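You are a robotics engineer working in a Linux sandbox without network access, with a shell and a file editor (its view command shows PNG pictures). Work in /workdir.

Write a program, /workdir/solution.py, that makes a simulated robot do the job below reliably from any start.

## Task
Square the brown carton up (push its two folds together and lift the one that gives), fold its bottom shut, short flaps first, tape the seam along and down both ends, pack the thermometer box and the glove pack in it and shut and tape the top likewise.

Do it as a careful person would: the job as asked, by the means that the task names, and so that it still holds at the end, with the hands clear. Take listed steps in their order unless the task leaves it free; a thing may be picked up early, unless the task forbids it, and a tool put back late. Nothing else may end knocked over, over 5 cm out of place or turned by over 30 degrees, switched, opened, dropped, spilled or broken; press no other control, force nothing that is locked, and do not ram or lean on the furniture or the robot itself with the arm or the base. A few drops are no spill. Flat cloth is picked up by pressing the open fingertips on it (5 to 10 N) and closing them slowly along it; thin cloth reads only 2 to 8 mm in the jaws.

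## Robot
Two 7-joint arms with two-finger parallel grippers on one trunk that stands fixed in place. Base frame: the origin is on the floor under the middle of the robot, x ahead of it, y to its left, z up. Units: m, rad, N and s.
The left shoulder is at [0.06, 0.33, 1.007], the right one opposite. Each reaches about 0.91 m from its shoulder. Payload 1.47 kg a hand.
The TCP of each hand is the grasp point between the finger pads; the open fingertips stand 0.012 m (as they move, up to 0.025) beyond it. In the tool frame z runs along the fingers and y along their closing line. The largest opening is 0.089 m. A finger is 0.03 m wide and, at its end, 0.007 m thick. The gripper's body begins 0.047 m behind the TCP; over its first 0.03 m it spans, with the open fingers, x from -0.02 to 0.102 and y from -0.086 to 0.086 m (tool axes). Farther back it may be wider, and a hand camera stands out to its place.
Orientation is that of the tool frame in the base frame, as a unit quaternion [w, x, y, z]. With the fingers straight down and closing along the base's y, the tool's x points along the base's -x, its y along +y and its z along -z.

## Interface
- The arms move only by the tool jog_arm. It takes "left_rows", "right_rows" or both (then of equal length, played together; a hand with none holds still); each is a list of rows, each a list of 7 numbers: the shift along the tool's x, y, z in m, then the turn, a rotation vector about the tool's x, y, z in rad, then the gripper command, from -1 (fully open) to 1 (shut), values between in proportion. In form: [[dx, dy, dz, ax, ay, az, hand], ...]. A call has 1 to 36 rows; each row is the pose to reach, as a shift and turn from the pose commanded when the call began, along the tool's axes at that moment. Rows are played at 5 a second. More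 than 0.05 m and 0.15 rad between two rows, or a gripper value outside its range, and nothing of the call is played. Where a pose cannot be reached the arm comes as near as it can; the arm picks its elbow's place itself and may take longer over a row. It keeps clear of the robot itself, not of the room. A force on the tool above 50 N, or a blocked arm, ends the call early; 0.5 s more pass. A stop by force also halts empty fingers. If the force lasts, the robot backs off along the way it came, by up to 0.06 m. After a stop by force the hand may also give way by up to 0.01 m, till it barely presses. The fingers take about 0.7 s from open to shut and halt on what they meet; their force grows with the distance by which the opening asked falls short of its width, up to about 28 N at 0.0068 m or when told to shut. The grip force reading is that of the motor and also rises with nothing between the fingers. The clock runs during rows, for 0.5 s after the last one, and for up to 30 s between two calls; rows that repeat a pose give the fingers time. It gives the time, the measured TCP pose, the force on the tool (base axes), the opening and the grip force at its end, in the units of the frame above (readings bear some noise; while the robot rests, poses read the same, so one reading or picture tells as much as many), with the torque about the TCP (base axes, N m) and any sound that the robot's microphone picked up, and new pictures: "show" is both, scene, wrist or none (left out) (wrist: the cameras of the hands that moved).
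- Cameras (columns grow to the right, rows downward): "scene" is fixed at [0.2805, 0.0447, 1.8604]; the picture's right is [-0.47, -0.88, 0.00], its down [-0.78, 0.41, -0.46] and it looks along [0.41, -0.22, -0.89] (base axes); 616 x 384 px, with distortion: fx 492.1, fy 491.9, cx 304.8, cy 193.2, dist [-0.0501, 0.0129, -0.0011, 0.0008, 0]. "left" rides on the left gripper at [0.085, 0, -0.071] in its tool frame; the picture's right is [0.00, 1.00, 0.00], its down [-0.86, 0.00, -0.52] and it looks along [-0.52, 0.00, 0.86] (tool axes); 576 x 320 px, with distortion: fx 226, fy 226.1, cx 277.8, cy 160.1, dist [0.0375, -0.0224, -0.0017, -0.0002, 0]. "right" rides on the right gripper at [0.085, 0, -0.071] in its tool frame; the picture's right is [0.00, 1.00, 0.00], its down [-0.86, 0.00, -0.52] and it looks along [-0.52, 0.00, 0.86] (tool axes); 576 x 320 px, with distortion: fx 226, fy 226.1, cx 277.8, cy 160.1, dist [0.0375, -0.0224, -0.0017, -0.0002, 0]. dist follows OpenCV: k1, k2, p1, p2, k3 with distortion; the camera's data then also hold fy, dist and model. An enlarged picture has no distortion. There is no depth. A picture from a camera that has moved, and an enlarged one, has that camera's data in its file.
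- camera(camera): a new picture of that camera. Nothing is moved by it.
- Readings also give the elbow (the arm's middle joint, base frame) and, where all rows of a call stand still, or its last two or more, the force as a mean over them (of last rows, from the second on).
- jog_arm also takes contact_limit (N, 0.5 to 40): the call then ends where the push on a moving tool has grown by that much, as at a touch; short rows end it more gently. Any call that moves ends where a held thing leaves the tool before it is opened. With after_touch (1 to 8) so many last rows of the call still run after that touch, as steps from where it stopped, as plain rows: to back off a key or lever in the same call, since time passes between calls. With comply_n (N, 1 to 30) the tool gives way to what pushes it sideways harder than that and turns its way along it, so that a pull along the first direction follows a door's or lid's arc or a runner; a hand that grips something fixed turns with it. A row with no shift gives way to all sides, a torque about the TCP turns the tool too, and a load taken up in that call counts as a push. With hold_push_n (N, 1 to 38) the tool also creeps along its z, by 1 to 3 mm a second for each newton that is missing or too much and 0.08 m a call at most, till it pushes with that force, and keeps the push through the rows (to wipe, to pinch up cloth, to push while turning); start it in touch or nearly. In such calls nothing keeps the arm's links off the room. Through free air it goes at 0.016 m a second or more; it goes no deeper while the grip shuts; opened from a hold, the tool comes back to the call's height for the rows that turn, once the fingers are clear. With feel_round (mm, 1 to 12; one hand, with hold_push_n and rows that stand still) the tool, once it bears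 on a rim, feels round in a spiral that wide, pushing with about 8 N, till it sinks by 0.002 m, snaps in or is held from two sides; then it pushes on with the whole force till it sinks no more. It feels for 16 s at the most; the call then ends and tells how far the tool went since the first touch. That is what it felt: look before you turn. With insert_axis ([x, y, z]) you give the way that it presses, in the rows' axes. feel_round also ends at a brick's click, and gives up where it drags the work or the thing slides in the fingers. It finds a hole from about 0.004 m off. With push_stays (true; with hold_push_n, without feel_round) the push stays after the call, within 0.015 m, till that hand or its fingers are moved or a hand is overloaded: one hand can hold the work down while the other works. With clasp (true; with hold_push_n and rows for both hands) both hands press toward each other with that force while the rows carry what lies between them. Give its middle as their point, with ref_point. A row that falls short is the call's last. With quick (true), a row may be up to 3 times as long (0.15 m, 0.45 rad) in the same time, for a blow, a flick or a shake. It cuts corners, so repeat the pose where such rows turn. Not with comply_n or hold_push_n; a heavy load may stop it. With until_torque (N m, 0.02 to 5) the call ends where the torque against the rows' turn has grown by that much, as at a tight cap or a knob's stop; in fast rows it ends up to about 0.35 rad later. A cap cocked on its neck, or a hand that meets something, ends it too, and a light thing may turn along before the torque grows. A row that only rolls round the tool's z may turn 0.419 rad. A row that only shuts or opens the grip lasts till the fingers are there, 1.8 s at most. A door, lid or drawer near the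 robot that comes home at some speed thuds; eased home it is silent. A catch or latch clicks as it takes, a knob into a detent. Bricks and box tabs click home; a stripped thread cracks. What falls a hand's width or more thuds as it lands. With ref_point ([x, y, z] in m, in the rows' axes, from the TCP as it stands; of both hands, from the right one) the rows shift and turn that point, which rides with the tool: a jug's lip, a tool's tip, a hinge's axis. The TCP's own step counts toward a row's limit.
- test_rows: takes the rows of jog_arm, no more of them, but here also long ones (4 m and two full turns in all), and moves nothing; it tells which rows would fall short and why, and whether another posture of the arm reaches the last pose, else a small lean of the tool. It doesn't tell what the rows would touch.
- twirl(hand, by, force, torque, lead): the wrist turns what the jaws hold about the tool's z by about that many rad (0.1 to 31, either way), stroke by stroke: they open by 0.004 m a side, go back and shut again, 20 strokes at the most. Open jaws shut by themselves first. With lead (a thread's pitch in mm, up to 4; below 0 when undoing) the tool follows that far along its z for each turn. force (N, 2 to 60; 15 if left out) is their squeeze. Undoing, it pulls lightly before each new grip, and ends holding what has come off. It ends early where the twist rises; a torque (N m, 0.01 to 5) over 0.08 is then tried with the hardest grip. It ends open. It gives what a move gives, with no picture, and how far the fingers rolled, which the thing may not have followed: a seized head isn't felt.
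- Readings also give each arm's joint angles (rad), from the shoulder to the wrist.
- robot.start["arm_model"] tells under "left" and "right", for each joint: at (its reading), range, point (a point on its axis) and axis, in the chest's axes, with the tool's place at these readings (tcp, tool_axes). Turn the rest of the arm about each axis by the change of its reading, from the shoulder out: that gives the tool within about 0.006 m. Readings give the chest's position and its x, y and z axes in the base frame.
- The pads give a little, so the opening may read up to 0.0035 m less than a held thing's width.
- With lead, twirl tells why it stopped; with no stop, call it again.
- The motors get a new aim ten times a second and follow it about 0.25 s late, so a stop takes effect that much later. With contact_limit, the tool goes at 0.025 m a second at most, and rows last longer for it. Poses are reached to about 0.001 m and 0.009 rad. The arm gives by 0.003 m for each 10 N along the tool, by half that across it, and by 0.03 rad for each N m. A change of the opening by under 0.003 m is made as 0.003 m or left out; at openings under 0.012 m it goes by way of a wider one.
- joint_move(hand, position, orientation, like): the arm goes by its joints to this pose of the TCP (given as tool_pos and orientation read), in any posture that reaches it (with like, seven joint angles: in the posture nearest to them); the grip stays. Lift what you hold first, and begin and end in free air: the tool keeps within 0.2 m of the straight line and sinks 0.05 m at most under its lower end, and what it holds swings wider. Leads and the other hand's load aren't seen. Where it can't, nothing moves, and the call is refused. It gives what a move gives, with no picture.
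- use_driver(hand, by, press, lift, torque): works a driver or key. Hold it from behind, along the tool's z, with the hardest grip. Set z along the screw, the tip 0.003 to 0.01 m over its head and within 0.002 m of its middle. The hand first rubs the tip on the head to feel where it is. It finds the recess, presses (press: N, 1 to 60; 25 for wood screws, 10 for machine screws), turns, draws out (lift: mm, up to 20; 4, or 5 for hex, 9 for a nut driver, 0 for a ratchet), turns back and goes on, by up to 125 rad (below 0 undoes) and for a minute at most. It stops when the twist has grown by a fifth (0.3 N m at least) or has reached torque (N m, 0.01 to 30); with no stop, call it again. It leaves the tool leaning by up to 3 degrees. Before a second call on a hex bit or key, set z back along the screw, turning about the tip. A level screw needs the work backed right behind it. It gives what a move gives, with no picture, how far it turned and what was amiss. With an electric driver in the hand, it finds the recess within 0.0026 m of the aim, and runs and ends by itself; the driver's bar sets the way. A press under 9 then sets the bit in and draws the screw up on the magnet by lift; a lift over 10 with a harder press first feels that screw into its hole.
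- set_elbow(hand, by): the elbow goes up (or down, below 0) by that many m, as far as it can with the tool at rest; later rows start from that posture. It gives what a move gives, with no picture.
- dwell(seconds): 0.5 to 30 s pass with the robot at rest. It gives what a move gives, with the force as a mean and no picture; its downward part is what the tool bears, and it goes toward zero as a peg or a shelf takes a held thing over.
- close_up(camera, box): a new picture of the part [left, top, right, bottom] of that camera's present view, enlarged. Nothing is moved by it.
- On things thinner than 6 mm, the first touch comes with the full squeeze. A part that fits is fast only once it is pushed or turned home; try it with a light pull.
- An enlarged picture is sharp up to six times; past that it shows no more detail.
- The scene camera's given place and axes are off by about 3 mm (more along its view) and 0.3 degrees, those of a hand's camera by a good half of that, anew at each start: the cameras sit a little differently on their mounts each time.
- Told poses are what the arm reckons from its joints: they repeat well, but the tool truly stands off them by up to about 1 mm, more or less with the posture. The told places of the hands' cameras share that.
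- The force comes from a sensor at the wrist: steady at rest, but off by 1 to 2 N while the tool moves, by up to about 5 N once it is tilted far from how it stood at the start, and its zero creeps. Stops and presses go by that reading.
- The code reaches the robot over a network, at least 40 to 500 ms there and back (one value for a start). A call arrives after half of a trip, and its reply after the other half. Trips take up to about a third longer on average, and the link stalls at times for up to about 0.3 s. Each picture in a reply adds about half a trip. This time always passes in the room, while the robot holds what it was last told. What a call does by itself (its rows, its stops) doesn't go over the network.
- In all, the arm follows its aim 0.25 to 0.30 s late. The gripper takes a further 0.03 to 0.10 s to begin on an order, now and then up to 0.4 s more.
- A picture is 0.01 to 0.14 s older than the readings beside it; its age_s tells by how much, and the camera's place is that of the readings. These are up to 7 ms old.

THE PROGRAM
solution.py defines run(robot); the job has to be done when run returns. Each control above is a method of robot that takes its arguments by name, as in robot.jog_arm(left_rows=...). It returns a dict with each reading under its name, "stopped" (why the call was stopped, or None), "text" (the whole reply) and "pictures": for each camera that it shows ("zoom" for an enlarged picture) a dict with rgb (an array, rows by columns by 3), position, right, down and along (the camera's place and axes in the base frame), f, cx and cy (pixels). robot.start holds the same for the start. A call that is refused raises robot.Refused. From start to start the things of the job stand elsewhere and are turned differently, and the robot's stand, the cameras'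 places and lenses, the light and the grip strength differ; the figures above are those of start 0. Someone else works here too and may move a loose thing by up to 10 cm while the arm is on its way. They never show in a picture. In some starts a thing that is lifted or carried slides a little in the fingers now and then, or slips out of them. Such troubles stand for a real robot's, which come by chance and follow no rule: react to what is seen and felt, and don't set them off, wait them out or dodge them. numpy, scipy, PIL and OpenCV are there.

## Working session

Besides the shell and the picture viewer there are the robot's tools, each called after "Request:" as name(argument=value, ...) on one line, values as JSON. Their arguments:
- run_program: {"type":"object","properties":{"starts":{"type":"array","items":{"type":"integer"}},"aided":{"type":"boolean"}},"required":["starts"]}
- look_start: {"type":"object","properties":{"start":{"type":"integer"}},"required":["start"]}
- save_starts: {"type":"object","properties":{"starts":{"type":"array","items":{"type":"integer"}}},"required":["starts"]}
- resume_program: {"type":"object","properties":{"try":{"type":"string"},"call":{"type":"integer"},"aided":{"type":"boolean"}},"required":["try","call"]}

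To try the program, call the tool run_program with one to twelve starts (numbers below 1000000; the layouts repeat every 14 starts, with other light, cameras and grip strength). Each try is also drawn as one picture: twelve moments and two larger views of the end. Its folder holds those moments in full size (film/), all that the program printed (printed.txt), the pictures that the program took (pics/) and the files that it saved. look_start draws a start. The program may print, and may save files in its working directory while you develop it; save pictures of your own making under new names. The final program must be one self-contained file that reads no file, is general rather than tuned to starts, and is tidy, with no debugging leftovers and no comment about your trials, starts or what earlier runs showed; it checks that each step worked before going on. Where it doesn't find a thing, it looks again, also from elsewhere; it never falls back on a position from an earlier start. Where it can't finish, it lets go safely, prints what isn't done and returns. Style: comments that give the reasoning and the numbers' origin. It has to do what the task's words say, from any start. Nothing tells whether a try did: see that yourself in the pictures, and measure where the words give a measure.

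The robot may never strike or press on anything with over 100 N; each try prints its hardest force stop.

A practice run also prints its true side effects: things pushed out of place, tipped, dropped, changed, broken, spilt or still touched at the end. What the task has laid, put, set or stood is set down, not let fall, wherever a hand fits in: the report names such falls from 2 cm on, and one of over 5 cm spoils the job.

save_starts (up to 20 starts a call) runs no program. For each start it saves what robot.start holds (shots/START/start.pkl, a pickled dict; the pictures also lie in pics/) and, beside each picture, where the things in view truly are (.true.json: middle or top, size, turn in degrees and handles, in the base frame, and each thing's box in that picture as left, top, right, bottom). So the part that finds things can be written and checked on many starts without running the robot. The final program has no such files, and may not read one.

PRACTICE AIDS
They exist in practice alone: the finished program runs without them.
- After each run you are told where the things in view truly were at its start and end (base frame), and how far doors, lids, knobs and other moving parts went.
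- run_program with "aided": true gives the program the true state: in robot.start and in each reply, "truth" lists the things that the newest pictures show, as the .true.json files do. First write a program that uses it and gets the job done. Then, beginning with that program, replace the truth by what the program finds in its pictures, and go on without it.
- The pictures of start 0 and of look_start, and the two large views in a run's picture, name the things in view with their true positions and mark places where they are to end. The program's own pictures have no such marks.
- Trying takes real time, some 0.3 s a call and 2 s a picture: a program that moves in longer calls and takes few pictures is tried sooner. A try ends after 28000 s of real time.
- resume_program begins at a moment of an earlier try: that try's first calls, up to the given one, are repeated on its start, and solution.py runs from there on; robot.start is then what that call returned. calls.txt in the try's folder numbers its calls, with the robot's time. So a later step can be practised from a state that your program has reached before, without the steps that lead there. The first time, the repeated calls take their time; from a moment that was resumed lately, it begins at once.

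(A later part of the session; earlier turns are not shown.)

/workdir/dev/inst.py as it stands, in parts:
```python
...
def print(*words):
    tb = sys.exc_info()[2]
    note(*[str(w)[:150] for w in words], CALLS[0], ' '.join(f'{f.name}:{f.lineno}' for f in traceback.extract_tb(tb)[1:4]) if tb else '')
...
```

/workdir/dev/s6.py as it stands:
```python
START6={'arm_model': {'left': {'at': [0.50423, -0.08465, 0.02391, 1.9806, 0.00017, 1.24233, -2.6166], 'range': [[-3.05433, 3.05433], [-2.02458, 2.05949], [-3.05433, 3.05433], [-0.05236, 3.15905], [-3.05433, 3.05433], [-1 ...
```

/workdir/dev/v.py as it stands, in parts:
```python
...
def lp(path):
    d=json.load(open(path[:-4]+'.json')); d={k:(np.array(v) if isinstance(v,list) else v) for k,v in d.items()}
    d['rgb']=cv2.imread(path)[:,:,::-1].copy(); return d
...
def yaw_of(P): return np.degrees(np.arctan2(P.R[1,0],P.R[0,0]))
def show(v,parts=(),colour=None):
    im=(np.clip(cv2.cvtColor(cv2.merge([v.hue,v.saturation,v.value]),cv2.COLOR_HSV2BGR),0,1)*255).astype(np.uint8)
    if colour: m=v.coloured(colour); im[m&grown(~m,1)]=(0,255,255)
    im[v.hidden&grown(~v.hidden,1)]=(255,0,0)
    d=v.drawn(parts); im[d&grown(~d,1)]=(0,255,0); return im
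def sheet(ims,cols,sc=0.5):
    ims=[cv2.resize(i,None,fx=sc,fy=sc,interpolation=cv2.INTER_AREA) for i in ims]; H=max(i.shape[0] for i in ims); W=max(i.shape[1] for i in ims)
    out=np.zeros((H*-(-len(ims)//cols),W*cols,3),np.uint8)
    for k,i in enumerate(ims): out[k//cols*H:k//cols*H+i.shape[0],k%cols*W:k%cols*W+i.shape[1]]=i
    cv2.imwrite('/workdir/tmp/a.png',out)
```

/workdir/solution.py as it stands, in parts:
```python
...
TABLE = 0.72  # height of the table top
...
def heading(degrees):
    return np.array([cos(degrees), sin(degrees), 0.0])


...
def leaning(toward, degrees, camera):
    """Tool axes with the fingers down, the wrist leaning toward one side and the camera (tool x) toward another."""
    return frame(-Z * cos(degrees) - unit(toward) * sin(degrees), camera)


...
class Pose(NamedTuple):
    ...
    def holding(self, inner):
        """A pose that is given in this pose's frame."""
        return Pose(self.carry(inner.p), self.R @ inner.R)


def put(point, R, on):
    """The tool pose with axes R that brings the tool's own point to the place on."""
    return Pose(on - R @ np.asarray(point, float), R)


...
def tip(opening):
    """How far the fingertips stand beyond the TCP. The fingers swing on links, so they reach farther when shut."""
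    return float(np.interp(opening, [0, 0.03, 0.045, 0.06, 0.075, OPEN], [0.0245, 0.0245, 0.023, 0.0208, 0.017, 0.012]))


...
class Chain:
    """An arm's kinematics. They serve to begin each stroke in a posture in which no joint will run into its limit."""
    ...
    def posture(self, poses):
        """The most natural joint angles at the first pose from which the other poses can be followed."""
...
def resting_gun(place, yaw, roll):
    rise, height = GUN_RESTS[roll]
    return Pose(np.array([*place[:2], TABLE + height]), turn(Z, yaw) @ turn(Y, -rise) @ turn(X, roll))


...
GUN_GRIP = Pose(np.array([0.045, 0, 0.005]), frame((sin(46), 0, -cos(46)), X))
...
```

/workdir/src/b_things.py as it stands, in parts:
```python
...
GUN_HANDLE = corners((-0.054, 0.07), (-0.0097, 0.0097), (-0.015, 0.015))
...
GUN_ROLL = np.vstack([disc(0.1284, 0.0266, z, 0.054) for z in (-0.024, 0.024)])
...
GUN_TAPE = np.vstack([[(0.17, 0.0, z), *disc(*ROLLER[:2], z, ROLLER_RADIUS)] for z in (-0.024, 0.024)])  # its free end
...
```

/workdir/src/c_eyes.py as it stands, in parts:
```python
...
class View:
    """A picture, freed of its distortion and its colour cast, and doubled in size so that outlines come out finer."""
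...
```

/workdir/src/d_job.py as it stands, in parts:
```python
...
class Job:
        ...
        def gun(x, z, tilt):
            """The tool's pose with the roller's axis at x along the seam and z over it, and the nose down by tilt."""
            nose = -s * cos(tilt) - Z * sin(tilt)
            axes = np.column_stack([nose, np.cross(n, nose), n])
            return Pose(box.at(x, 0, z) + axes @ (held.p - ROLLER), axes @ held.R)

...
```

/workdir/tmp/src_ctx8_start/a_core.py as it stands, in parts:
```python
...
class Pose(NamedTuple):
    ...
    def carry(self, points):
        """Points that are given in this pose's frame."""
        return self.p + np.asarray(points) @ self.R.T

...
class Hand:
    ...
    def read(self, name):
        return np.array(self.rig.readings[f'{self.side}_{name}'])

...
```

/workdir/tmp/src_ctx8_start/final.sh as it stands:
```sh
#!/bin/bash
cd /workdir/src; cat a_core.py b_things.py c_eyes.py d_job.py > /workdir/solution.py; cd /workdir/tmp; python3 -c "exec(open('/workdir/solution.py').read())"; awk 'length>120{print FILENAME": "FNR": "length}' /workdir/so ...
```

Request:
run_program(starts=[200,201,202,203,204,205,206,207,208,209,210,211])

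```text
start 200: the program ran to its end; ended at 1090 s after 438 calls; force stops 0; side effects: none; picture: runs/067_start200/film.png
truly, at the start (base frame, m): thermometer box middle [0.649, 0.009, 0.74], turned 4.0 degrees; brown carton inside top [0.642, -0.149, 0.793], turned -87.0 degrees; glove pack middle [0.721, 0.098, 0.739], turned 6.0 degrees; brown carton back bottom flap middle [0.607, -0.291, 0.731], turned to 0.0 degrees (shut 90.0, open 0.0); brown carton front bottom flap middle [0.601, -0.151, 0.722], turned to 0.0 degrees (shut 90.0, open 0.0); brown carton left bottom flap middle [0.603, -0.116, 0.728], turned to 0.0 degrees (shut 90.0, open 0.0); brown carton back wall middle [0.694, -0.286, 0.731], turned to 178.0 degrees (shut 90.0, open 0.0); brown carton left wall middle [0.685, -0.112, 0.728], turned to 2.0 degrees (shut 90.0, open 0.0); brown carton back top flap middle [0.78, -0.282, 0.731], turned to 0.0 degrees (shut 90.0, open 0.0); brown carton front top flap middle [0.773, -0.143, 0.722], turned to 0.0 degrees (shut 90.0, open 0.0); brown carton left top flap middle [0.768, -0.108, 0.728], turned to 0.0 degrees (shut 90.0, open 0.0)
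truly, at the end (base frame, m): brown carton middle [0.636, -0.12, 0.772], turned -23.0 degrees; brown carton back top flap middle [0.599, -0.222, 0.823], turned to 90.1 degrees (shut 90.0, open 0.0); brown carton left top flap middle [0.546, -0.158, 0.819], turned to 89.9 degrees (shut 90.0, open 0.0); brown carton back wall middle [0.585, -0.254, 0.772], turned to 92.7 degrees (shut 90.0, open 0.0); brown carton left wall middle [0.512, -0.145, 0.772], turned to 87.3 degrees (shut 90.0, open 0.0)
truly, parts that move: brown carton back bottom flap turns from 90 (shut) to 0 (open) degrees: 0 at the start, -5.3 to 90.3 on the way, 90 at the end; brown carton front bottom flap turns from 90 (shut) to 0 (open) degrees: 0 at the start, -3.8 to 90.3 on the way, 90 at the end; brown carton left bottom flap turns from 90 (shut) to 0 (open) degrees: 0 at the start, 0 to 95.3 on the way, 89.7 at the end; brown carton back wall turns from 90 (shut) to 0 (open) degrees: 178 at the start, 75.5 to 178 on the way, 92.7 at the end; brown carton left wall turns from 90 (shut) to 0 (open) degrees: 2 at the start, 2 to 104.5 on the way, 87.3 at the end; brown carton back top flap turns from 90 (shut) to 0 (open) degrees: 0 at the start, -52.6 to 90.3 on the way, 90.1 at the end; brown carton front top flap turns from 90 (shut) to 0 (open) degrees: 0 at the start, -50.7 to 90.3 on the way, 90.2 at the end; brown carton left top flap turns from 90 (shut) to 0 (open) degrees: 0 at the start, -1.5 to 94 on the way, 89.9 at the end
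While trying to shut and tape its top: the tape gun has slipped out of the right hand

start 201: the program ran to its end; ended at 776 s after 274 calls; force stops 0; side effects: none; picture: runs/067_start201/film.png
truly, at the start (base frame, m): thermometer box middle [0.73, 0.013, 0.74], turned -6.0 degrees; brown carton inside top [0.598, -0.164, 0.793], turned -77.0 degrees; glove pack middle [0.664, 0.148, 0.739], turned -27.0 degrees; brown carton front bottom flap middle [0.557, -0.173, 0.722], turned to 0.0 degrees (shut 90.0, open 0.0); brown carton left bottom flap middle [0.553, -0.138, 0.728], turned to 0.0 degrees (shut 90.0, open 0.0); brown carton back bottom flap middle [0.589, -0.309, 0.731], turned to 0.0 degrees (shut 90.0, open 0.0); brown carton left wall middle [0.633, -0.119, 0.728], turned to 2.0 degrees (shut 90.0, open 0.0); brown carton back wall middle [0.673, -0.29, 0.731], turned to 178.0 degrees (shut 90.0, open 0.0); pleated filter middle [0.7, 0.335, 0.731], turned 180.0 degrees
truly, at the end (base frame, m): brown carton middle [0.624, -0.077, 0.841], turned 160.0 degrees; thermometer box middle [0.73, 0.013, 0.74], turned -6.0 degrees; brown carton inside top [0.599, -0.145, 0.886], turned 160.0 degrees; glove pack middle [0.664, 0.148, 0.739], turned -27.0 degrees; brown carton back bottom flap middle [0.582, -0.185, 0.914], turned to 51.9 degrees (shut 90.0, open 0.0); brown carton back wall middle [0.572, -0.211, 0.841], turned to 91.3 degrees (shut 90.0, open 0.0); brown carton right bottom flap middle [0.531, -0.121, 0.89], turned to 87.8 degrees (shut 90.0, open 0.0); brown carton right wall middle [0.497, -0.108, 0.841], turned to 88.7 degrees (shut 90.0, open 0.0); brown carton front bottom flap middle [0.614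, -0.104, 0.914], turned to 52.1 degrees (shut 90.0, open 0.0); brown carton left bottom flap middle [0.665, -0.168, 0.89], turned to 87.8 degrees (shut 90.0, open 0.0); brown carton back top flap middle [0.572, -0.211, 0.755], turned to 0.1 degrees (shut 90.0, open 0.0)
truly, parts that move: brown carton front bottom flap turns from 90 (shut) to 0 (open) degrees: 0 at the start, -3.8 to 90.3 on the way, 52.1 at the end; brown carton left bottom flap turns from 90 (shut) to 0 (open) degrees: 0 at the start, 0 to 93.7 on the way, 87.8 at the end; brown carton back bottom flap turns from 90 (shut) to 0 (open) degrees: 0 at the start, -5 to 90.3 on the way, 51.9 at the end; brown carton left wall turns from 90 (shut) to 0 (open) degrees: 2 at the start, 2 to 103.8 on the way, 88.7 at the end; brown carton back wall turns from 90 (shut) to 0 (open) degrees: 178 at the start, 76.2 to 178 on the way, 91.3 at the end; brown carton back top flap turns from 90 (shut) to 0 (open) degrees: 0 at the start, -2.6 to 1.5 on the way, 0.1 at the end; brown carton left top flap turns from 90 (shut) to 0 (open) degrees: 0 at the start, 0 to 0 on the way, 0 at the end; brown carton front top flap turns from 90 (shut) to 0 (open) degrees: 0 at the start, -0.8 to 2.2 on the way, -0.8 at the end
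While trying to shut and tape its bottom: the tape gun has slipped out of the right hand
While trying to shut and tape its bottom: a place is out of reach
While trying to shut and tape its bottom: a place is out of reach
While trying to shut and tape its bottom: a place is out of reach
While trying to shut and tape its bottom: a place is out of reach
While trying to shut and tape its bottom: a place is out of reach
Not done: shut and tape its bottom; turn it over; pack the thermometer box; pack the glove pack; shut and tape its top; put the tape gun back

start 202: the program ran to its end; ended at 1043 s after 427 calls; force stops 0; side effects: none; picture: runs/067_start202/film.png
truly, at the start (base frame, m): brown carton middle [0.618, -0.161, 0.722], turned -89.0 degrees; thermometer box middle [0.674, 0.044, 0.74], turned -2.0 degrees; brown carton inside top [0.574, -0.162, 0.793], turned -89.0 degrees; glove pack middle [0.681, 0.152, 0.739], turned 1.0 degrees; brown carton back bottom flap middle [0.535, -0.302, 0.731], turned to 0.0 degrees (shut 90.0, open 0.0); pleated filter middle [0.65, 0.25, 0.731], turned 180.0 degrees; brown carton front bottom flap middle [0.532, -0.163, 0.722], turned to 0.0 degrees (shut 90.0, open 0.0); brown carton left bottom flap middle [0.535, -0.127, 0.728], turned to 0.0 degrees (shut 90.0, open 0.0); brown carton left wall middle [0.617, -0.126, 0.728], turned to 2.0 degrees (shut 90.0, open 0.0); pleated filter middle [0.65, 0.335, 0.731], turned 180.0 degrees; filter cover middle [0.745, 0.243, 0.732], turned 180.0 degrees; brown carton back wall middle [0.621, -0.301, 0.731], turned to 178.0 degrees (shut 90.0, open 0.0); brown carton left top flap middle [0.7, -0.124, 0.728], turned to 0.0 degrees (shut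 90.0, open 0.0); filter cover middle [0.745, 0.335, 0.732], turned 180.0 degrees
truly, at the end (base frame, m): brown carton middle [0.637, -0.12, 0.772], turned -25.0 degrees; brown carton back top flap middle [0.595, -0.22, 0.823], turned to 90.1 degrees (shut 90.0, open 0.0); brown carton back wall middle [0.58, -0.252, 0.772], turned to 91.8 degrees (shut 90.0, open 0.0); brown carton left top flap middle [0.544, -0.155, 0.819], turned to 89.9 degrees (shut 90.0, open 0.0); brown carton left wall middle [0.511, -0.141, 0.772], turned to 88.2 degrees (shut 90.0, open 0.0)
truly, parts that move: brown carton back bottom flap turns from 90 (shut) to 0 (open) degrees: 0 at the start, -5.3 to 90.3 on the way, 90 at the end; brown carton front bottom flap turns from 90 (shut) to 0 (open) degrees: 0 at the start, -3.8 to 90.3 on the way, 90 at the end; brown carton left bottom flap turns from 90 (shut) to 0 (open) degrees: 0 at the start, 0 to 94.1 on the way, 89.7 at the end; brown carton left wall turns from 90 (shut) to 0 (open) degrees: 2 at the start, 2 to 104.3 on the way, 88.2 at the end; brown carton back wall turns from 90 (shut) to 0 (open) degrees: 178 at the start, 75.7 to 178 on the way, 91.8 at the end; brown carton left top flap turns from 90 (shut) to 0 (open) degrees: 0 at the start, 0 to 94 on the way, 89.9 at the end; brown carton back top flap turns from 90 (shut) to 0 (open) degrees: 0 at the start, -50.8 to 90.3 on the way, 90.1 at the end; brown carton front top flap turns from 90 (shut) to 0 (open) degrees: 0 at the start, -51.4 to 90.3 on the way, 90.2 at the end
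While trying to pack the thermometer box: the thermometer box has slipped out of the left hand

start 203: the program ran to its end; ended at 1019 s after 413 calls; force stops 0; side effects: none; picture: runs/067_start203/film.png
truly, at the start (base frame, m): brown carton middle [0.67, -0.139, 0.722], turned -87.0 degrees; thermometer box middle [0.728, 0.04, 0.74], turned 4.0 degrees; brown carton inside top [0.626, -0.141, 0.793], turned -87.0 degrees; glove pack middle [0.642, 0.145, 0.739], turned -11.0 degrees; brown carton back bottom flap middle [0.59, -0.283, 0.731], turned to 0.0 degrees (shut 90.0, open 0.0); brown carton front bottom flap middle [0.584, -0.143, 0.722], turned to 0.0 degrees (shut 90.0, open 0.0); brown carton left bottom flap middle [0.586, -0.108, 0.728], turned to 0.0 degrees (shut 90.0, open 0.0); pleated filter middle [0.65, 0.25, 0.731], turned 180.0 degrees; brown carton back wall middle [0.677, -0.279, 0.731], turned to 178.0 degrees (shut 90.0, open 0.0); pleated filter middle [0.65, 0.335, 0.731], turned 180.0 degrees; brown carton left wall middle [0.669, -0.104, 0.728], turned to 2.0 degrees (shut 90.0, open 0.0); filter cover middle [0.745, 0.243, 0.732], turned 180.0 degrees
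truly, at the end (base frame, m): brown carton middle [0.625, -0.112, 0.772], turned -21.0 degrees; brown carton back top flap middle [0.591, -0.215, 0.823], turned to 90.1 degrees (shut 90.0, open 0.0); brown carton left top flap middle [0.535, -0.153, 0.819], turned to 89.9 degrees (shut 90.0, open 0.0); brown carton back wall middle [0.578, -0.248, 0.772], turned to 92.4 degrees (shut 90.0, open 0.0); brown carton left wall middle [0.502, -0.141, 0.772], turned to 87.6 degrees (shut 90.0, open 0.0)
truly, parts that move: brown carton back bottom flap turns from 90 (shut) to 0 (open) degrees: 0 at the start, -5.2 to 90.3 on the way, 90 at the end; brown carton front bottom flap turns from 90 (shut) to 0 (open) degrees: 0 at the start, -3.6 to 90.3 on the way, 90 at the end; brown carton left bottom flap turns from 90 (shut) to 0 (open) degrees: 0 at the start, 0 to 95.7 on the way, 89.7 at the end; brown carton back wall turns from 90 (shut) to 0 (open) degrees: 178 at the start, 75.4 to 178 on the way, 92.4 at the end; brown carton left wall turns from 90 (shut) to 0 (open) degrees: 2 at the start, 2 to 104.6 on the way, 87.6 at the end; brown carton back top flap turns from 90 (shut) to 0 (open) degrees: 0 at the start, -52.1 to 90.3 on the way, 90.1 at the end; brown carton front top flap turns from 90 (shut) to 0 (open) degrees: 0 at the start, -50 to 90.3 on the way, 90.2 at the end; brown carton left top flap turns from 90 (shut) to 0 (open) degrees: 0 at the start, 0 to 93.4 on the way, 89.9 at the end
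While trying to pack the thermometer box: the thermometer box has slipped out of the left hand

start 204: the program ran to its end; ended at 1016 s after 398 calls; force stops 0; side effects: none; picture: runs/067_start204/film.png
truly, at the start (base frame, m): brown carton middle [0.686, -0.155, 0.722], turned -102.0 degrees; thermometer box middle [0.79, 0.02, 0.74], turned 9.0 degrees; brown carton inside top [0.642, -0.146, 0.793], turned -102.0 degrees; glove pack middle [0.709, 0.128, 0.739], turned -3.0 degrees; brown carton back bottom flap middle [0.572, -0.274, 0.731], turned to 0.0 degrees (shut 90.0, open 0.0); brown carton back wall middle [0.657, -0.292, 0.731], turned to 178.0 degrees (shut 90.0, open 0.0); brown carton front bottom flap middle [0.601, -0.137, 0.722], turned to 0.0 degrees (shut 90.0, open 0.0); brown carton left bottom flap middle [0.612, -0.104, 0.728], turned to 0.0 degrees (shut 90.0, open 0.0); brown carton left wall middle [0.693, -0.121, 0.728], turned to 2.0 degrees (shut 90.0, open 0.0); brown carton back top flap middle [0.741, -0.31, 0.731], turned to 0.0 degrees (shut 90.0, open 0.0); brown carton front top flap middle [0.77, -0.173, 0.722], turned to 0.0 degrees (shut 90.0, open 0.0); brown carton left top flap middle [0.774, -0.138, 0.728], turned to 0.0 degrees (shut 90.0, open 0.0)
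truly, at the end (base frame, m): brown carton middle [0.628, -0.111, 0.772], turned -23.0 degrees; brown carton back top flap middle [0.592, -0.213, 0.823], turned to 90.2 degrees (shut 90.0, open 0.0); brown carton back wall middle [0.578, -0.246, 0.772], turned to 92.7 degrees (shut 90.0, open 0.0); brown carton left top flap middle [0.538, -0.15, 0.819], turned to 89.9 degrees (shut 90.0, open 0.0); brown carton left wall middle [0.505, -0.137, 0.772], turned to 87.3 degrees (shut 90.0, open 0.0)
truly, parts that move: brown carton back bottom flap turns from 90 (shut) to 0 (open) degrees: 0 at the start, -4.6 to 90.3 on the way, 90 at the end; brown carton back wall turns from 90 (shut) to 0 (open) degrees: 178 at the start, 75.9 to 178 on the way, 92.7 at the end; brown carton front bottom flap turns from 90 (shut) to 0 (open) degrees: 0 at the start, -3.8 to 90.3 on the way, 90 at the end; brown carton left bottom flap turns from 90 (shut) to 0 (open) degrees: 0 at the start, 0 to 94.2 on the way, 89.7 at the end; brown carton left wall turns from 90 (shut) to 0 (open) degrees: 2 at the start, 2 to 104.1 on the way, 87.3 at the end; brown carton back top flap turns from 90 (shut) to 0 (open) degrees: 0 at the start, -51.6 to 90.3 on the way, 90.2 at the end; brown carton front top flap turns from 90 (shut) to 0 (open) degrees: 0 at the start, -47.4 to 90.3 on the way, 90.3 at the end; brown carton left top flap turns from 90 (shut) to 0 (open) degrees: 0 at the start, -0.4 to 93.2 on the way, 89.9 at the end

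start 205: the program ran to its end; ended at 1022 s after 404 calls; force stops 0; side effects: none; picture: runs/067_start205/film.png
truly, at the start (base frame, m): brown carton middle [0.66, -0.184, 0.722], turned -70.0 degrees; thermometer box middle [0.758, 0.02, 0.74], turned -20.0 degrees; brown carton inside top [0.618, -0.199, 0.793], turned -70.0 degrees; glove pack middle [0.666, 0.139, 0.739], turned -11.0 degrees; brown carton front bottom flap middle [0.579, -0.213, 0.722], turned to 0.0 degrees (shut 90.0, open 0.0); brown carton left bottom flap middle [0.571, -0.178, 0.728], turned to 0.0 degrees (shut 90.0, open 0.0); brown carton back bottom flap middle [0.626, -0.344, 0.731], turned to 0.0 degrees (shut 90.0, open 0.0); pleated filter middle [0.7, 0.25, 0.731], turned 180.0 degrees; brown carton left wall middle [0.648, -0.15, 0.728], turned to 2.0 degrees (shut 90.0, open 0.0); brown carton back wall middle [0.707, -0.315, 0.731], turned to 178.0 degrees (shut 90.0, open 0.0); brown carton left top flap middle [0.726, -0.123, 0.728], turned to 0.0 degrees (shut 90.0, open 0.0); pleated filter middle [0.7, 0.335, 0.731], turned 180.0 degrees; filter cover middle [0.795, 0.243, 0.732], turned 180.0 degrees; brown carton front top flap middle [0.742, -0.154, 0.722], turned to 0.0 degrees (shut 90.0, open 0.0); brown carton back top flap middle [0.789, -0.286, 0.731], turned to 0.0 degrees (shut 90.0, open 0.0)
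truly, at the end (base frame, m): brown carton middle [0.657, -0.111, 0.772], turned -22.0 degrees; brown carton back top flap middle [0.622, -0.213, 0.823], turned to 90.1 degrees (shut 90.0, open 0.0); brown carton left top flap middle [0.567, -0.151, 0.819], turned to 89.9 degrees (shut 90.0, open 0.0); brown carton back wall middle [0.608, -0.246, 0.772], turned to 92.2 degrees (shut 90.0, open 0.0)
truly, parts that move: brown carton front bottom flap turns from 90 (shut) to 0 (open) degrees: 0 at the start, -3.7 to 90.3 on the way, 90 at the end; brown carton left bottom flap turns from 90 (shut) to 0 (open) degrees: 0 at the start, 0 to 94.3 on the way, 89.7 at the end; brown carton back bottom flap turns from 90 (shut) to 0 (open) degrees: 0 at the start, -5.2 to 90.3 on the way, 90 at the end; brown carton left wall turns from 90 (shut) to 0 (open) degrees: 2 at the start, 2 to 104.4 on the way, 87.8 at the end; brown carton back wall turns from 90 (shut) to 0 (open) degrees: 178 at the start, 75.6 to 178 on the way, 92.2 at the end; brown carton left top flap turns from 90 (shut) to 0 (open) degrees: 0 at the start, 0 to 93.1 on the way, 89.9 at the end; brown carton front top flap turns from 90 (shut) to 0 (open) degrees: 0 at the start, -50.4 to 90.3 on the way, 90.2 at the end; brown carton back top flap turns from 90 (shut) to 0 (open) degrees: 0 at the start, -50.3 to 90.3 on the way, 90.1 at the end

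start 206: the program ran to its end; ended at 1040 s after 420 calls; force stops 0; side effects: none; picture: runs/067_start206/film.png
truly, at the start (base frame, m): thermometer box middle [0.718, 0.023, 0.74], turned 9.0 degrees; brown carton inside top [0.56, -0.16, 0.793], turned -90.0 degrees; glove pack middle [0.602, 0.13, 0.739], turned 18.0 degrees; brown carton back bottom flap middle [0.517, -0.3, 0.731], turned to 0.0 degrees (shut 90.0, open 0.0); brown carton front bottom flap middle [0.518, -0.16, 0.722], turned to 0.0 degrees (shut 90.0, open 0.0); brown carton back wall middle [0.604, -0.3, 0.731], turned to 178.0 degrees (shut 90.0, open 0.0); brown carton left bottom flap middle [0.522, -0.125, 0.728], turned to 0.0 degrees (shut 90.0, open 0.0); brown carton left wall middle [0.604, -0.125, 0.728], turned to 2.0 degrees (shut 90.0, open 0.0); brown carton back top flap middle [0.69, -0.3, 0.731], turned to 0.0 degrees (shut 90.0, open 0.0); brown carton front top flap middle [0.69, -0.16, 0.722], turned to 0.0 degrees (shut 90.0, open 0.0); brown carton left top flap middle [0.687, -0.125, 0.728], turned to 0.0 degrees (shut 90.0, open 0.0); pleated filter middle [0.65, 0.335, 0.731], turned 180.0 degrees
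truly, at the end (base frame, m): brown carton middle [0.634, -0.11, 0.772], turned -26.0 degrees; brown carton back top flap middle [0.592, -0.21, 0.823], turned to 90.1 degrees (shut 90.0, open 0.0); brown carton back wall middle [0.576, -0.242, 0.772], turned to 92.5 degrees (shut 90.0, open 0.0); brown carton left top flap middle [0.541, -0.143, 0.819], turned to 89.9 degrees (shut 90.0, open 0.0); brown carton left wall middle [0.509, -0.129, 0.772], turned to 87.5 degrees (shut 90.0, open 0.0)
truly, parts that move: brown carton back bottom flap turns from 90 (shut) to 0 (open) degrees: 0 at the start, -4.9 to 90.3 on the way, 90 at the end; brown carton front bottom flap turns from 90 (shut) to 0 (open) degrees: 0 at the start, -3.4 to 90.3 on the way, 90 at the end; brown carton back wall turns from 90 (shut) to 0 (open) degrees: 178 at the start, 75 to 178 on the way, 92.5 at the end; brown carton left bottom flap turns from 90 (shut) to 0 (open) degrees: 0 at the start, 0 to 93.4 on the way, 89.7 at the end; brown carton left wall turns from 90 (shut) to 0 (open) degrees: 2 at the start, 2 to 105 on the way, 87.5 at the end; brown carton back top flap turns from 90 (shut) to 0 (open) degrees: 0 at the start, -51.3 to 90.3 on the way, 90.1 at the end; brown carton front top flap turns from 90 (shut) to 0 (open) degrees: 0 at the start, -48.7 to 90.3 on the way, 90.3 at the end; brown carton left top flap turns from 90 (shut) to 0 (open) degrees: 0 at the start, -1.2 to 92.2 on the way, 89.9 at the end

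start 207: the program ran to its end; ended at 1136 s after 416 calls; force stops 0; side effects: none; picture: runs/067_start207/film.png
truly, at the start (base frame, m): thermometer box middle [0.63, 0.018, 0.74], turned -16.0 degrees; brown carton inside top [0.644, -0.174, 0.793], turned -86.0 degrees; glove pack middle [0.759, 0.149, 0.739], turned -15.0 degrees; brown carton left bottom flap middle [0.603, -0.142, 0.728], turned to 0.0 degrees (shut 90.0, open 0.0); brown carton front bottom flap middle [0.602, -0.177, 0.722], turned to 0.0 degrees (shut 90.0, open 0.0); brown carton back bottom flap middle [0.612, -0.316, 0.731], turned to 0.0 degrees (shut 90.0, open 0.0); brown carton right bottom flap middle [0.619, -0.351, 0.724], turned to -0.0 degrees (shut 90.0, open 0.0); brown carton left wall middle [0.685, -0.135, 0.728], turned to 2.0 degrees (shut 90.0, open 0.0); brown carton back wall middle [0.698, -0.31, 0.731], turned to 178.0 degrees (shut 90.0, open 0.0); pleated filter middle [0.65, 0.335, 0.731], turned 180.0 degrees
truly, at the end (base frame, m): brown carton middle [0.638, -0.127, 0.772], turned -25.0 degrees; brown carton back top flap middle [0.595, -0.226, 0.823], turned to 90.0 degrees (shut 90.0, open 0.0); brown carton left top flap middle [0.545, -0.162, 0.819], turned to 89.9 degrees (shut 90.0, open 0.0); brown carton back wall middle [0.58, -0.258, 0.772], turned to 91.3 degrees (shut 90.0, open 0.0); brown carton left wall middle [0.512, -0.148, 0.772], turned to 88.7 degrees (shut 90.0, open 0.0)
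truly, parts that move: brown carton left bottom flap turns from 90 (shut) to 0 (open) degrees: 0 at the start, 0 to 95.7 on the way, 89.7 at the end; brown carton front bottom flap turns from 90 (shut) to 0 (open) degrees: 0 at the start, -4.5 to 90.3 on the way, 90 at the end; brown carton back bottom flap turns from 90 (shut) to 0 (open) degrees: 0 at the start, -4.8 to 90.3 on the way, 90 at the end; brown carton right bottom flap turns from 90 (shut) to 0 (open) degrees: -0 at the start, -0 to 94.5 on the way, 89.7 at the end; brown carton left wall turns from 90 (shut) to 0 (open) degrees: 2 at the start, 2 to 103.7 on the way, 88.7 at the end; brown carton back wall turns from 90 (shut) to 0 (open) degrees: 178 at the start, 76.3 to 178 on the way, 91.3 at the end; brown carton right wall turns from 90 (shut) to 0 (open) degrees: 2 at the start, 2 to 103.7 on the way, 88.7 at the end; brown carton back top flap turns from 90 (shut) to 0 (open) degrees: 0 at the start, -53.2 to 90.2 on the way, 90 at the end

start 208: the program ran to its end; ended at 1032 s after 394 calls; force stops 0; side effects: none; picture: runs/067_start208/film.png
truly, at the start (base frame, m): brown carton middle [0.673, -0.177, 0.722], turned -89.0 degrees; thermometer box middle [0.717, -0.015, 0.74], turned -2.0 degrees; brown carton inside top [0.628, -0.178, 0.793], turned -89.0 degrees; glove pack middle [0.607, 0.127, 0.739], turned 5.0 degrees; pleated filter middle [0.65, 0.25, 0.731], turned 180.0 degrees; pleated filter middle [0.65, 0.335, 0.731], turned 180.0 degrees; filter cover middle [0.745, 0.243, 0.732], turned 180.0 degrees; brown carton left bottom flap middle [0.589, -0.143, 0.728], turned to 0.0 degrees (shut 90.0, open 0.0); brown carton back bottom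 flap middle [0.589, -0.318, 0.731], turned to 0.0 degrees (shut 90.0, open 0.0); filter cover middle [0.745, 0.335, 0.732], turned 180.0 degrees; brown carton front bottom flap middle [0.586, -0.178, 0.722], turned to 0.0 degrees (shut 90.0, open 0.0); brown carton left wall middle [0.672, -0.142, 0.728], turned to 2.0 degrees (shut 90.0, open 0.0); brown carton back wall middle [0.675, -0.317, 0.731], turned to 178.0 degrees (shut 90.0, open 0.0)
truly, at the end (base frame, m): brown carton middle [0.624, -0.121, 0.772], turned -20.0 degrees; brown carton back top flap middle [0.592, -0.224, 0.823], turned to 90.1 degrees (shut 90.0, open 0.0); brown carton left top flap middle [0.536, -0.163, 0.819], turned to 89.9 degrees (shut 90.0, open 0.0); brown carton back wall middle [0.58, -0.257, 0.772], turned to 92.7 degrees (shut 90.0, open 0.0); brown carton left wall middle [0.502, -0.152, 0.772], turned to 87.3 degrees (shut 90.0, open 0.0); brown carton front top flap middle [0.611, -0.154, 0.823], turned to 90.2 degrees (shut 90.0, open 0.0)
truly, parts that move: brown carton left bottom flap turns from 90 (shut) to 0 (open) degrees: 0 at the start, 0 to 94.5 on the way, 89.7 at the end; brown carton back bottom flap turns from 90 (shut) to 0 (open) degrees: 0 at the start, -5.2 to 90.3 on the way, 90 at the end; brown carton front bottom flap turns from 90 (shut) to 0 (open) degrees: 0 at the start, -4.5 to 90.3 on the way, 90 at the end; brown carton left wall turns from 90 (shut) to 0 (open) degrees: 2 at the start, 2 to 104.1 on the way, 87.3 at the end; brown carton back wall turns from 90 (shut) to 0 (open) degrees: 178 at the start, 75.9 to 178 on the way, 92.7 at the end; brown carton back top flap turns from 90 (shut) to 0 (open) degrees: 0 at the start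, -51.7 to 90.3 on the way, 90.1 at the end; brown carton left top flap turns from 90 (shut) to 0 (open) degrees: 0 at the start, 0 to 93.3 on the way, 89.9 at the end; brown carton front top flap turns from 90 (shut) to 0 (open) degrees: 0 at the start, -48.9 to 90.3 on the way, 90.2 at the end

start 209: the program ran to its end; ended at 1229 s after 425 calls; force stops 0; side effects: none; picture: runs/067_start209/film.png
truly, at the start (base frame, m): brown carton middle [0.661, -0.192, 0.722], turned -71.0 degrees; thermometer box middle [0.783, -0.018, 0.74], turned -6.0 degrees; brown carton inside top [0.619, -0.207, 0.793], turned -71.0 degrees; glove pack middle [0.729, 0.118, 0.739], turned -26.0 degrees; brown carton front bottom flap middle [0.579, -0.22, 0.722], turned to 0.0 degrees (shut 90.0, open 0.0); brown carton left bottom flap middle [0.572, -0.186, 0.728], turned to 0.0 degrees (shut 90.0, open 0.0); brown carton back bottom flap middle [0.625, -0.352, 0.731], turned to 0.0 degrees (shut 90.0, open 0.0); brown carton left wall middle [0.649, -0.159, 0.728], turned to 2.0 degrees (shut 90.0, open 0.0); brown carton back wall middle [0.707, -0.324, 0.731], turned to 178.0 degrees (shut 90.0, open 0.0); pleated filter middle [0.7, 0.335, 0.731], turned 180.0 degrees
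truly, at the end (base frame, m): brown carton middle [0.655, -0.124, 0.772], turned -27.0 degrees; brown carton back top flap middle [0.612, -0.223, 0.823], turned to 90.1 degrees (shut 90.0, open 0.0); brown carton back wall middle [0.596, -0.255, 0.772], turned to 92.7 degrees (shut 90.0, open 0.0); brown carton left top flap middle [0.563, -0.156, 0.819], turned to 89.8 degrees (shut 90.0, open 0.0); brown carton left wall middle [0.53, -0.142, 0.772], turned to 87.3 degrees (shut 90.0, open 0.0)
truly, parts that move: brown carton front bottom flap turns from 90 (shut) to 0 (open) degrees: 0 at the start, -3.7 to 90.3 on the way, 90 at the end; brown carton left bottom flap turns from 90 (shut) to 0 (open) degrees: 0 at the start, 0 to 92 on the way, 89.7 at the end; brown carton back bottom flap turns from 90 (shut) to 0 (open) degrees: 0 at the start, -5.4 to 90.3 on the way, 90 at the end; brown carton left wall turns from 90 (shut) to 0 (open) degrees: 2 at the start, 2 to 104.4 on the way, 87.3 at the end; brown carton back wall turns from 90 (shut) to 0 (open) degrees: 178 at the start, 75.6 to 178 on the way, 92.7 at the end; brown carton left top flap turns from 90 (shut) to 0 (open) degrees: 0 at the start, -1.5 to 91.6 on the way, 89.8 at the end; brown carton front top flap turns from 90 (shut) to 0 (open) degrees: 0 at the start, -48.1 to 90.3 on the way, 90.2 at the end; brown carton back top flap turns from 90 (shut) to 0 (open) degrees: 0 at the start, -51 to 90.3 on the way, 90.1 at the end

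start 210: the program ran to its end; ended at 991 s after 413 calls; force stops 0; side effects: none; picture: runs/067_start210/film.png
truly, at the start (base frame, m): thermometer box middle [0.76, 0.0, 0.74], turned -21.0 degrees; brown carton inside top [0.632, -0.214, 0.793], turned -106.0 degrees; glove pack middle [0.741, 0.105, 0.739], turned 0.0 degrees; brown carton back bottom flap middle [0.554, -0.338, 0.731], turned to 0.0 degrees (shut 90.0, open 0.0); pleated filter middle [0.65, 0.335, 0.731], turned 180.0 degrees; brown carton front bottom flap middle [0.592, -0.203, 0.722], turned to 0.0 degrees (shut 90.0, open 0.0); brown carton left bottom flap middle [0.605, -0.17, 0.728], turned to 0.0 degrees (shut 90.0, open 0.0); brown carton back wall middle [0.637, -0.361, 0.731], turned to 178.0 degrees (shut 90.0, open 0.0); filter cover middle [0.745, 0.335, 0.732], turned 180.0 degrees
truly, at the end (base frame, m): brown carton middle [0.637, -0.123, 0.772], turned -25.0 degrees; brown carton back top flap middle [0.597, -0.223, 0.823], turned to 90.2 degrees (shut 90.0, open 0.0); brown carton back wall middle [0.582, -0.256, 0.772], turned to 92.2 degrees (shut 90.0, open 0.0); brown carton left top flap middle [0.546, -0.158, 0.819], turned to 89.9 degrees (shut 90.0, open 0.0); brown carton left wall middle [0.513, -0.145, 0.772], turned to 87.8 degrees (shut 90.0, open 0.0)
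truly, parts that move: brown carton back bottom flap turns from 90 (shut) to 0 (open) degrees: 0 at the start, -5 to 90.3 on the way, 90 at the end; brown carton front bottom flap turns from 90 (shut) to 0 (open) degrees: 0 at the start, -3.8 to 90.3 on the way, 90 at the end; brown carton left bottom flap turns from 90 (shut) to 0 (open) degrees: 0 at the start, 0 to 95 on the way, 89.7 at the end; brown carton back wall turns from 90 (shut) to 0 (open) degrees: 178 at the start, 75 to 178 on the way, 92.2 at the end; brown carton left wall turns from 90 (shut) to 0 (open) degrees: 2 at the start, 2 to 105 on the way, 87.8 at the end; brown carton back top flap turns from 90 (shut) to 0 (open) degrees: 0 at the start, -52.7 to 90.3 on the way, 90.2 at the end; brown carton left top flap turns from 90 (shut) to 0 (open) degrees: 0 at the start, -1.5 to 93.1 on the way, 89.9 at the end; brown carton front top flap turns from 90 (shut) to 0 (open) degrees: 0 at the start, -49.1 to 90.3 on the way, 90.2 at the end

start 211: the program ran to its end; ended at 1039 s after 414 calls; force stops 0; side effects: none; picture: runs/067_start211/film.png
truly, at the start (base frame, m): brown carton middle [0.667, -0.218, 0.722], turned -78.0 degrees; thermometer box middle [0.79, -0.027, 0.74], turned 3.0 degrees; brown carton inside top [0.623, -0.227, 0.793], turned -78.0 degrees; glove pack middle [0.735, 0.07, 0.739], turned -7.0 degrees; brown carton back bottom flap middle [0.61, -0.372, 0.731], turned to 0.0 degrees (shut 90.0, open 0.0); brown carton front bottom flap middle [0.582, -0.235, 0.722], turned to 0.0 degrees (shut 90.0, open 0.0); brown carton left bottom flap middle [0.579, -0.2, 0.728], turned to 0.0 degrees (shut 90.0, open 0.0); pleated filter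 middle [0.65, 0.25, 0.731], turned 180.0 degrees; brown carton back wall middle [0.695, -0.355, 0.731], turned to 178.0 degrees (shut 90.0, open 0.0); brown carton left wall middle [0.66, -0.183, 0.728], turned to 2.0 degrees (shut 90.0, open 0.0); pleated filter middle [0.65, 0.335, 0.731], turned 180.0 degrees; filter cover middle [0.745, 0.243, 0.732], turned 180.0 degrees; brown carton left top flap middle [0.74, -0.167, 0.728], turned to 0.0 degrees (shut 90.0, open 0.0)
truly, at the end (base frame, m): brown carton middle [0.633, -0.115, 0.772], turned -26.0 degrees; brown carton back top flap middle [0.592, -0.215, 0.823], turned to 90.1 degrees (shut 90.0, open 0.0); brown carton back wall middle [0.576, -0.247, 0.772], turned to 92.6 degrees (shut 90.0, open 0.0); brown carton left top flap middle [0.541, -0.149, 0.819], turned to 89.9 degrees (shut 90.0, open 0.0); brown carton left wall middle [0.508, -0.134, 0.772], turned to 87.4 degrees (shut 90.0, open 0.0)
truly, parts that move: brown carton back bottom flap turns from 90 (shut) to 0 (open) degrees: 0 at the start, -4.4 to 90.3 on the way, 90 at the end; brown carton front bottom flap turns from 90 (shut) to 0 (open) degrees: 0 at the start, -3.4 to 90.3 on the way, 90 at the end; brown carton left bottom flap turns from 90 (shut) to 0 (open) degrees: 0 at the start, 0 to 94.4 on the way, 89.7 at the end; brown carton back wall turns from 90 (shut) to 0 (open) degrees: 178 at the start, 75.2 to 178 on the way, 92.6 at the end; brown carton left wall turns from 90 (shut) to 0 (open) degrees: 2 at the start, 2 to 104.8 on the way, 87.4 at the end; brown carton left top flap turns from 90 (shut) to 0 (open) degrees: 0 at the start, -0.4 to 93.3 on the way, 89.9 at the end; brown carton front top flap turns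 from 90 (shut) to 0 (open) degrees: 0 at the start, -48.8 to 90.3 on the way, 90.2 at the end; brown carton back top flap turns from 90 (shut) to 0 (open) degrees: 0 at the start, -51.5 to 90.3 on the way, 90.1 at the end
```

```bash
cd /workdir; cat > tmp/q6.py <<'EOF'
exec(open('/workdir/dev/rp.py').read())
d=glob.glob('/workdir/runs/'+sys.argv[1]+'*')[0]
pics=[p for p in sorted(glob.glob(d+'/pics/*.png')) if not os.path.basename(p).startswith('000')]
ims=[]
for p in pics[int(sys.argv[2]):int(sys.argv[3])]:
    v=View(lp(p)); r=v.gun()
    print(os.path.basename(p), r and (r.p, round(yaw_of(r)), r.R[2].round(1)))
    ims.append(show(v,[r.carry(GUN_HANDLE),r.carry(GUN_ROLL),r.carry(GUN_TAPE)] if r else (),'red'))
sheet(ims,3,.38)
EOF
cd tmp; ls ../runs/067_start201/pics/*.png | xargs -n1 basename | tr '\n' ' '; python3 q6.py 067_start201 8 17
```

```text
000_left.png 000_right.png 000_scene.png 003_right.png 006_right.png 013_scene.png 018_right.png 048_right.png 068_right.png 092_right.png 115_right.png 138_right.png 140_right.png 184_right.png 187_right.png 202_right.png 217_right.png 226_right.png 242_right.png 251_right.png 267_right.png 276_right.png 292_right.png 301_right.png 316_right.png 138_right.png (array([ 0.662, -0.677,  0.752]), 43, array([ 0.4, -0.9,  0. ]))
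140_right.png (array([ 0.763, -0.651,  0.749]), 173, array([0., 0., 1.]))
184_right.png (array([ 0.664, -0.678,  0.749]), 23, array([0., 0., 1.]))
187_right.png (array([ 0.658, -0.678,  0.749]), 22, array([0., 0., 1.]))
202_right.png (array([ 0.725, -0.806,  0.749]), 64, array([0., 0., 1.]))
217_right.png (array([ 0.726, -0.808,  0.749]), 65, array([0., 0., 1.]))
226_right.png (array([ 0.725, -0.806,  0.749]), 64, array([0., 0., 1.]))
242_right.png (array([ 0.726, -0.807,  0.749]), 65, array([0., 0., 1.]))
251_right.png (array([ 0.725, -0.806,  0.749]), 64, array([0., 0., 1.]))
```

View /workdir/tmp/a.png

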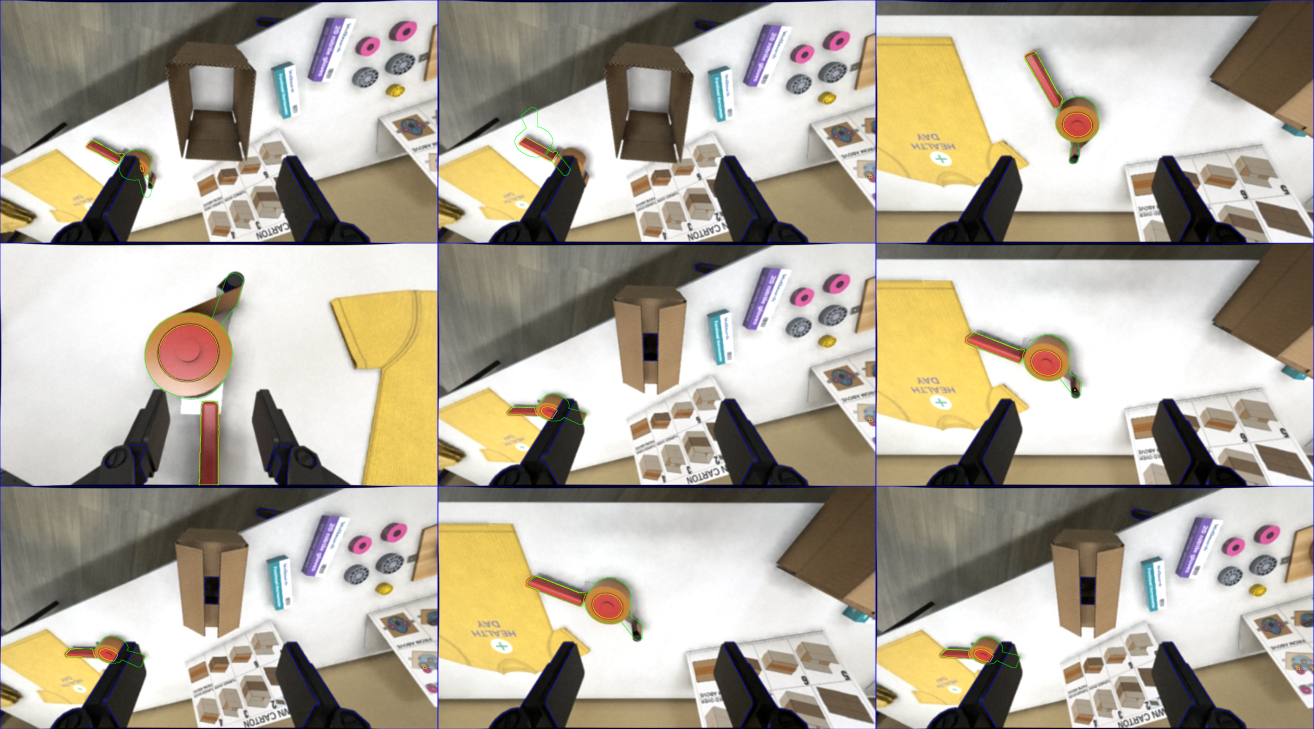

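```bash
cd /workdir; cat > tmp/q7.py <<'EOF'
import re,glob,numpy as np
for d in sorted(glob.glob('/workdir/runs/05[4-9]_*')):
    try: L=open(d+'/log.txt').read().split('\n')
    except: continue
    for k in ('Th','Gl','Gun'):
        last=None
        for l in L:
            m=re.search(k+r'\(([-\d.]+),([-\d.]+),([-\d.]+),(-?\d+),(\d+)\)',l)
            if not m: continue
            v=np.array(list(map(float,m.groups())))
            if last is not None and v[2]<0.76 and last[2]<0.76 and np.linalg.norm(v[:2]-last[:2])>0.025 and 'pull_clear' not in l: print(d[14:],k,l.split()[:2],last,v)
            last=v
EOF
python3 tmp/q7.py; cat > tmp/q8.py <<'EOF'
exec(open('/workdir/solution.py').read()); exec(open('/workdir/dev/s6.py').read().split('\n')[0]) if 0 else None
s=open('/workdir/dev/s6.py').read(); exec(s[s.index('START6={'):].split('\n')[0])
L,R=Chain(START6,'left'),Chain(START6,'right')
def ok(c,ps):
    try: c.posture(ps); return True
    except NoWay: return False
print('pack max x')
for y in (-0.08,0,0.1,0.2):
    row=[]
    for yaw in (-50,-25,0,25,50):
        best=0
        for x in np.arange(0.70,0.96,0.02):
            g=put((0,0,tip(.056)),leaning(-heading(yaw),26,heading(yaw)),np.array([x,y,TABLE+.03]))
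            if ok(L,[g+0.11*Z,g]): best=x
            else: break
        row.append(round(best,2))
    print(y,row)
print('gun max x')
for y in (-0.5,-0.6,-0.7,-0.8):
    row=[]
    for yaw in (-60,-30,0,30,60,90):
        best=0
        for x in np.arange(0.55,0.96,0.03):
            g=resting_gun((x,y),yaw,0).holding(GUN_GRIP)
            if ok(R,[g+0.11*Z,g]): best=x
            else: break
        row.append(round(best,2))
    print(y,row)
EOF
python3 tmp/q8.py | sed 's/np.float64//g'
```

```text
054_start105 Th ['230', 'take:1302'] [0.728 0.04  0.74  4.    0.   ] [0.669 0.042 0.74  5.    0.   ]
054_start105 Th ['284', 'set_square:976'] [  0.551  -0.171   0.747 -26.      0.   ] [  0.589  -0.184   0.754 -24.      1.   ]
057_start120 Th ['284', 'put_in:1266'] [  0.612  -0.191   0.747 -23.      0.   ] [  0.567  -0.251   0.747 -49.      0.   ]
057_start120 Th ['331', 'set_square:991'] [  0.567  -0.252   0.747 -49.      0.   ] [  0.612  -0.191   0.751 -26.      1.   ]
058_start124 Th ['18', 'push_folds:913'] [ 0.717 -0.015  0.74  -2.     0.   ] [ 0.783  0.035  0.74  -3.     0.   ]
058_start127 Th ['249', 'take:1323'] [ 0.79  -0.027  0.74   3.     0.   ] [ 0.731 -0.035  0.74   3.     0.   ]
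058_start127 Th ['250', 'take:1324'] [ 0.731 -0.035  0.74   3.     0.   ] [ 0.703 -0.039  0.74   3.     0.   ]
058_start131 Th ['321', 'take:1323'] [ 0.73   0.013  0.74  -6.     0.   ] [ 0.789  0.007  0.74  -5.     0.   ]
pack max x
-0.08 [(0.76), (0.78), (0.76), (0.7), 0]
0 [(0.8), (0.82), (0.8), (0.76), (0.7)]
0.1 [(0.82), (0.84), (0.84), (0.82), (0.76)]
0.2 [(0.84), (0.86), (0.88), (0.86), (0.82)]
gun max x
-0.5 [(0.82), (0.85), (0.85), (0.82), (0.76), (0.7)]
-0.6 [(0.79), (0.82), (0.82), (0.79), (0.73), (0.64)]
-0.7 [(0.76), (0.79), (0.76), (0.73), (0.64), (0.55)]
-0.8 [(0.7), (0.73), (0.7), (0.64), 0, 0]
```

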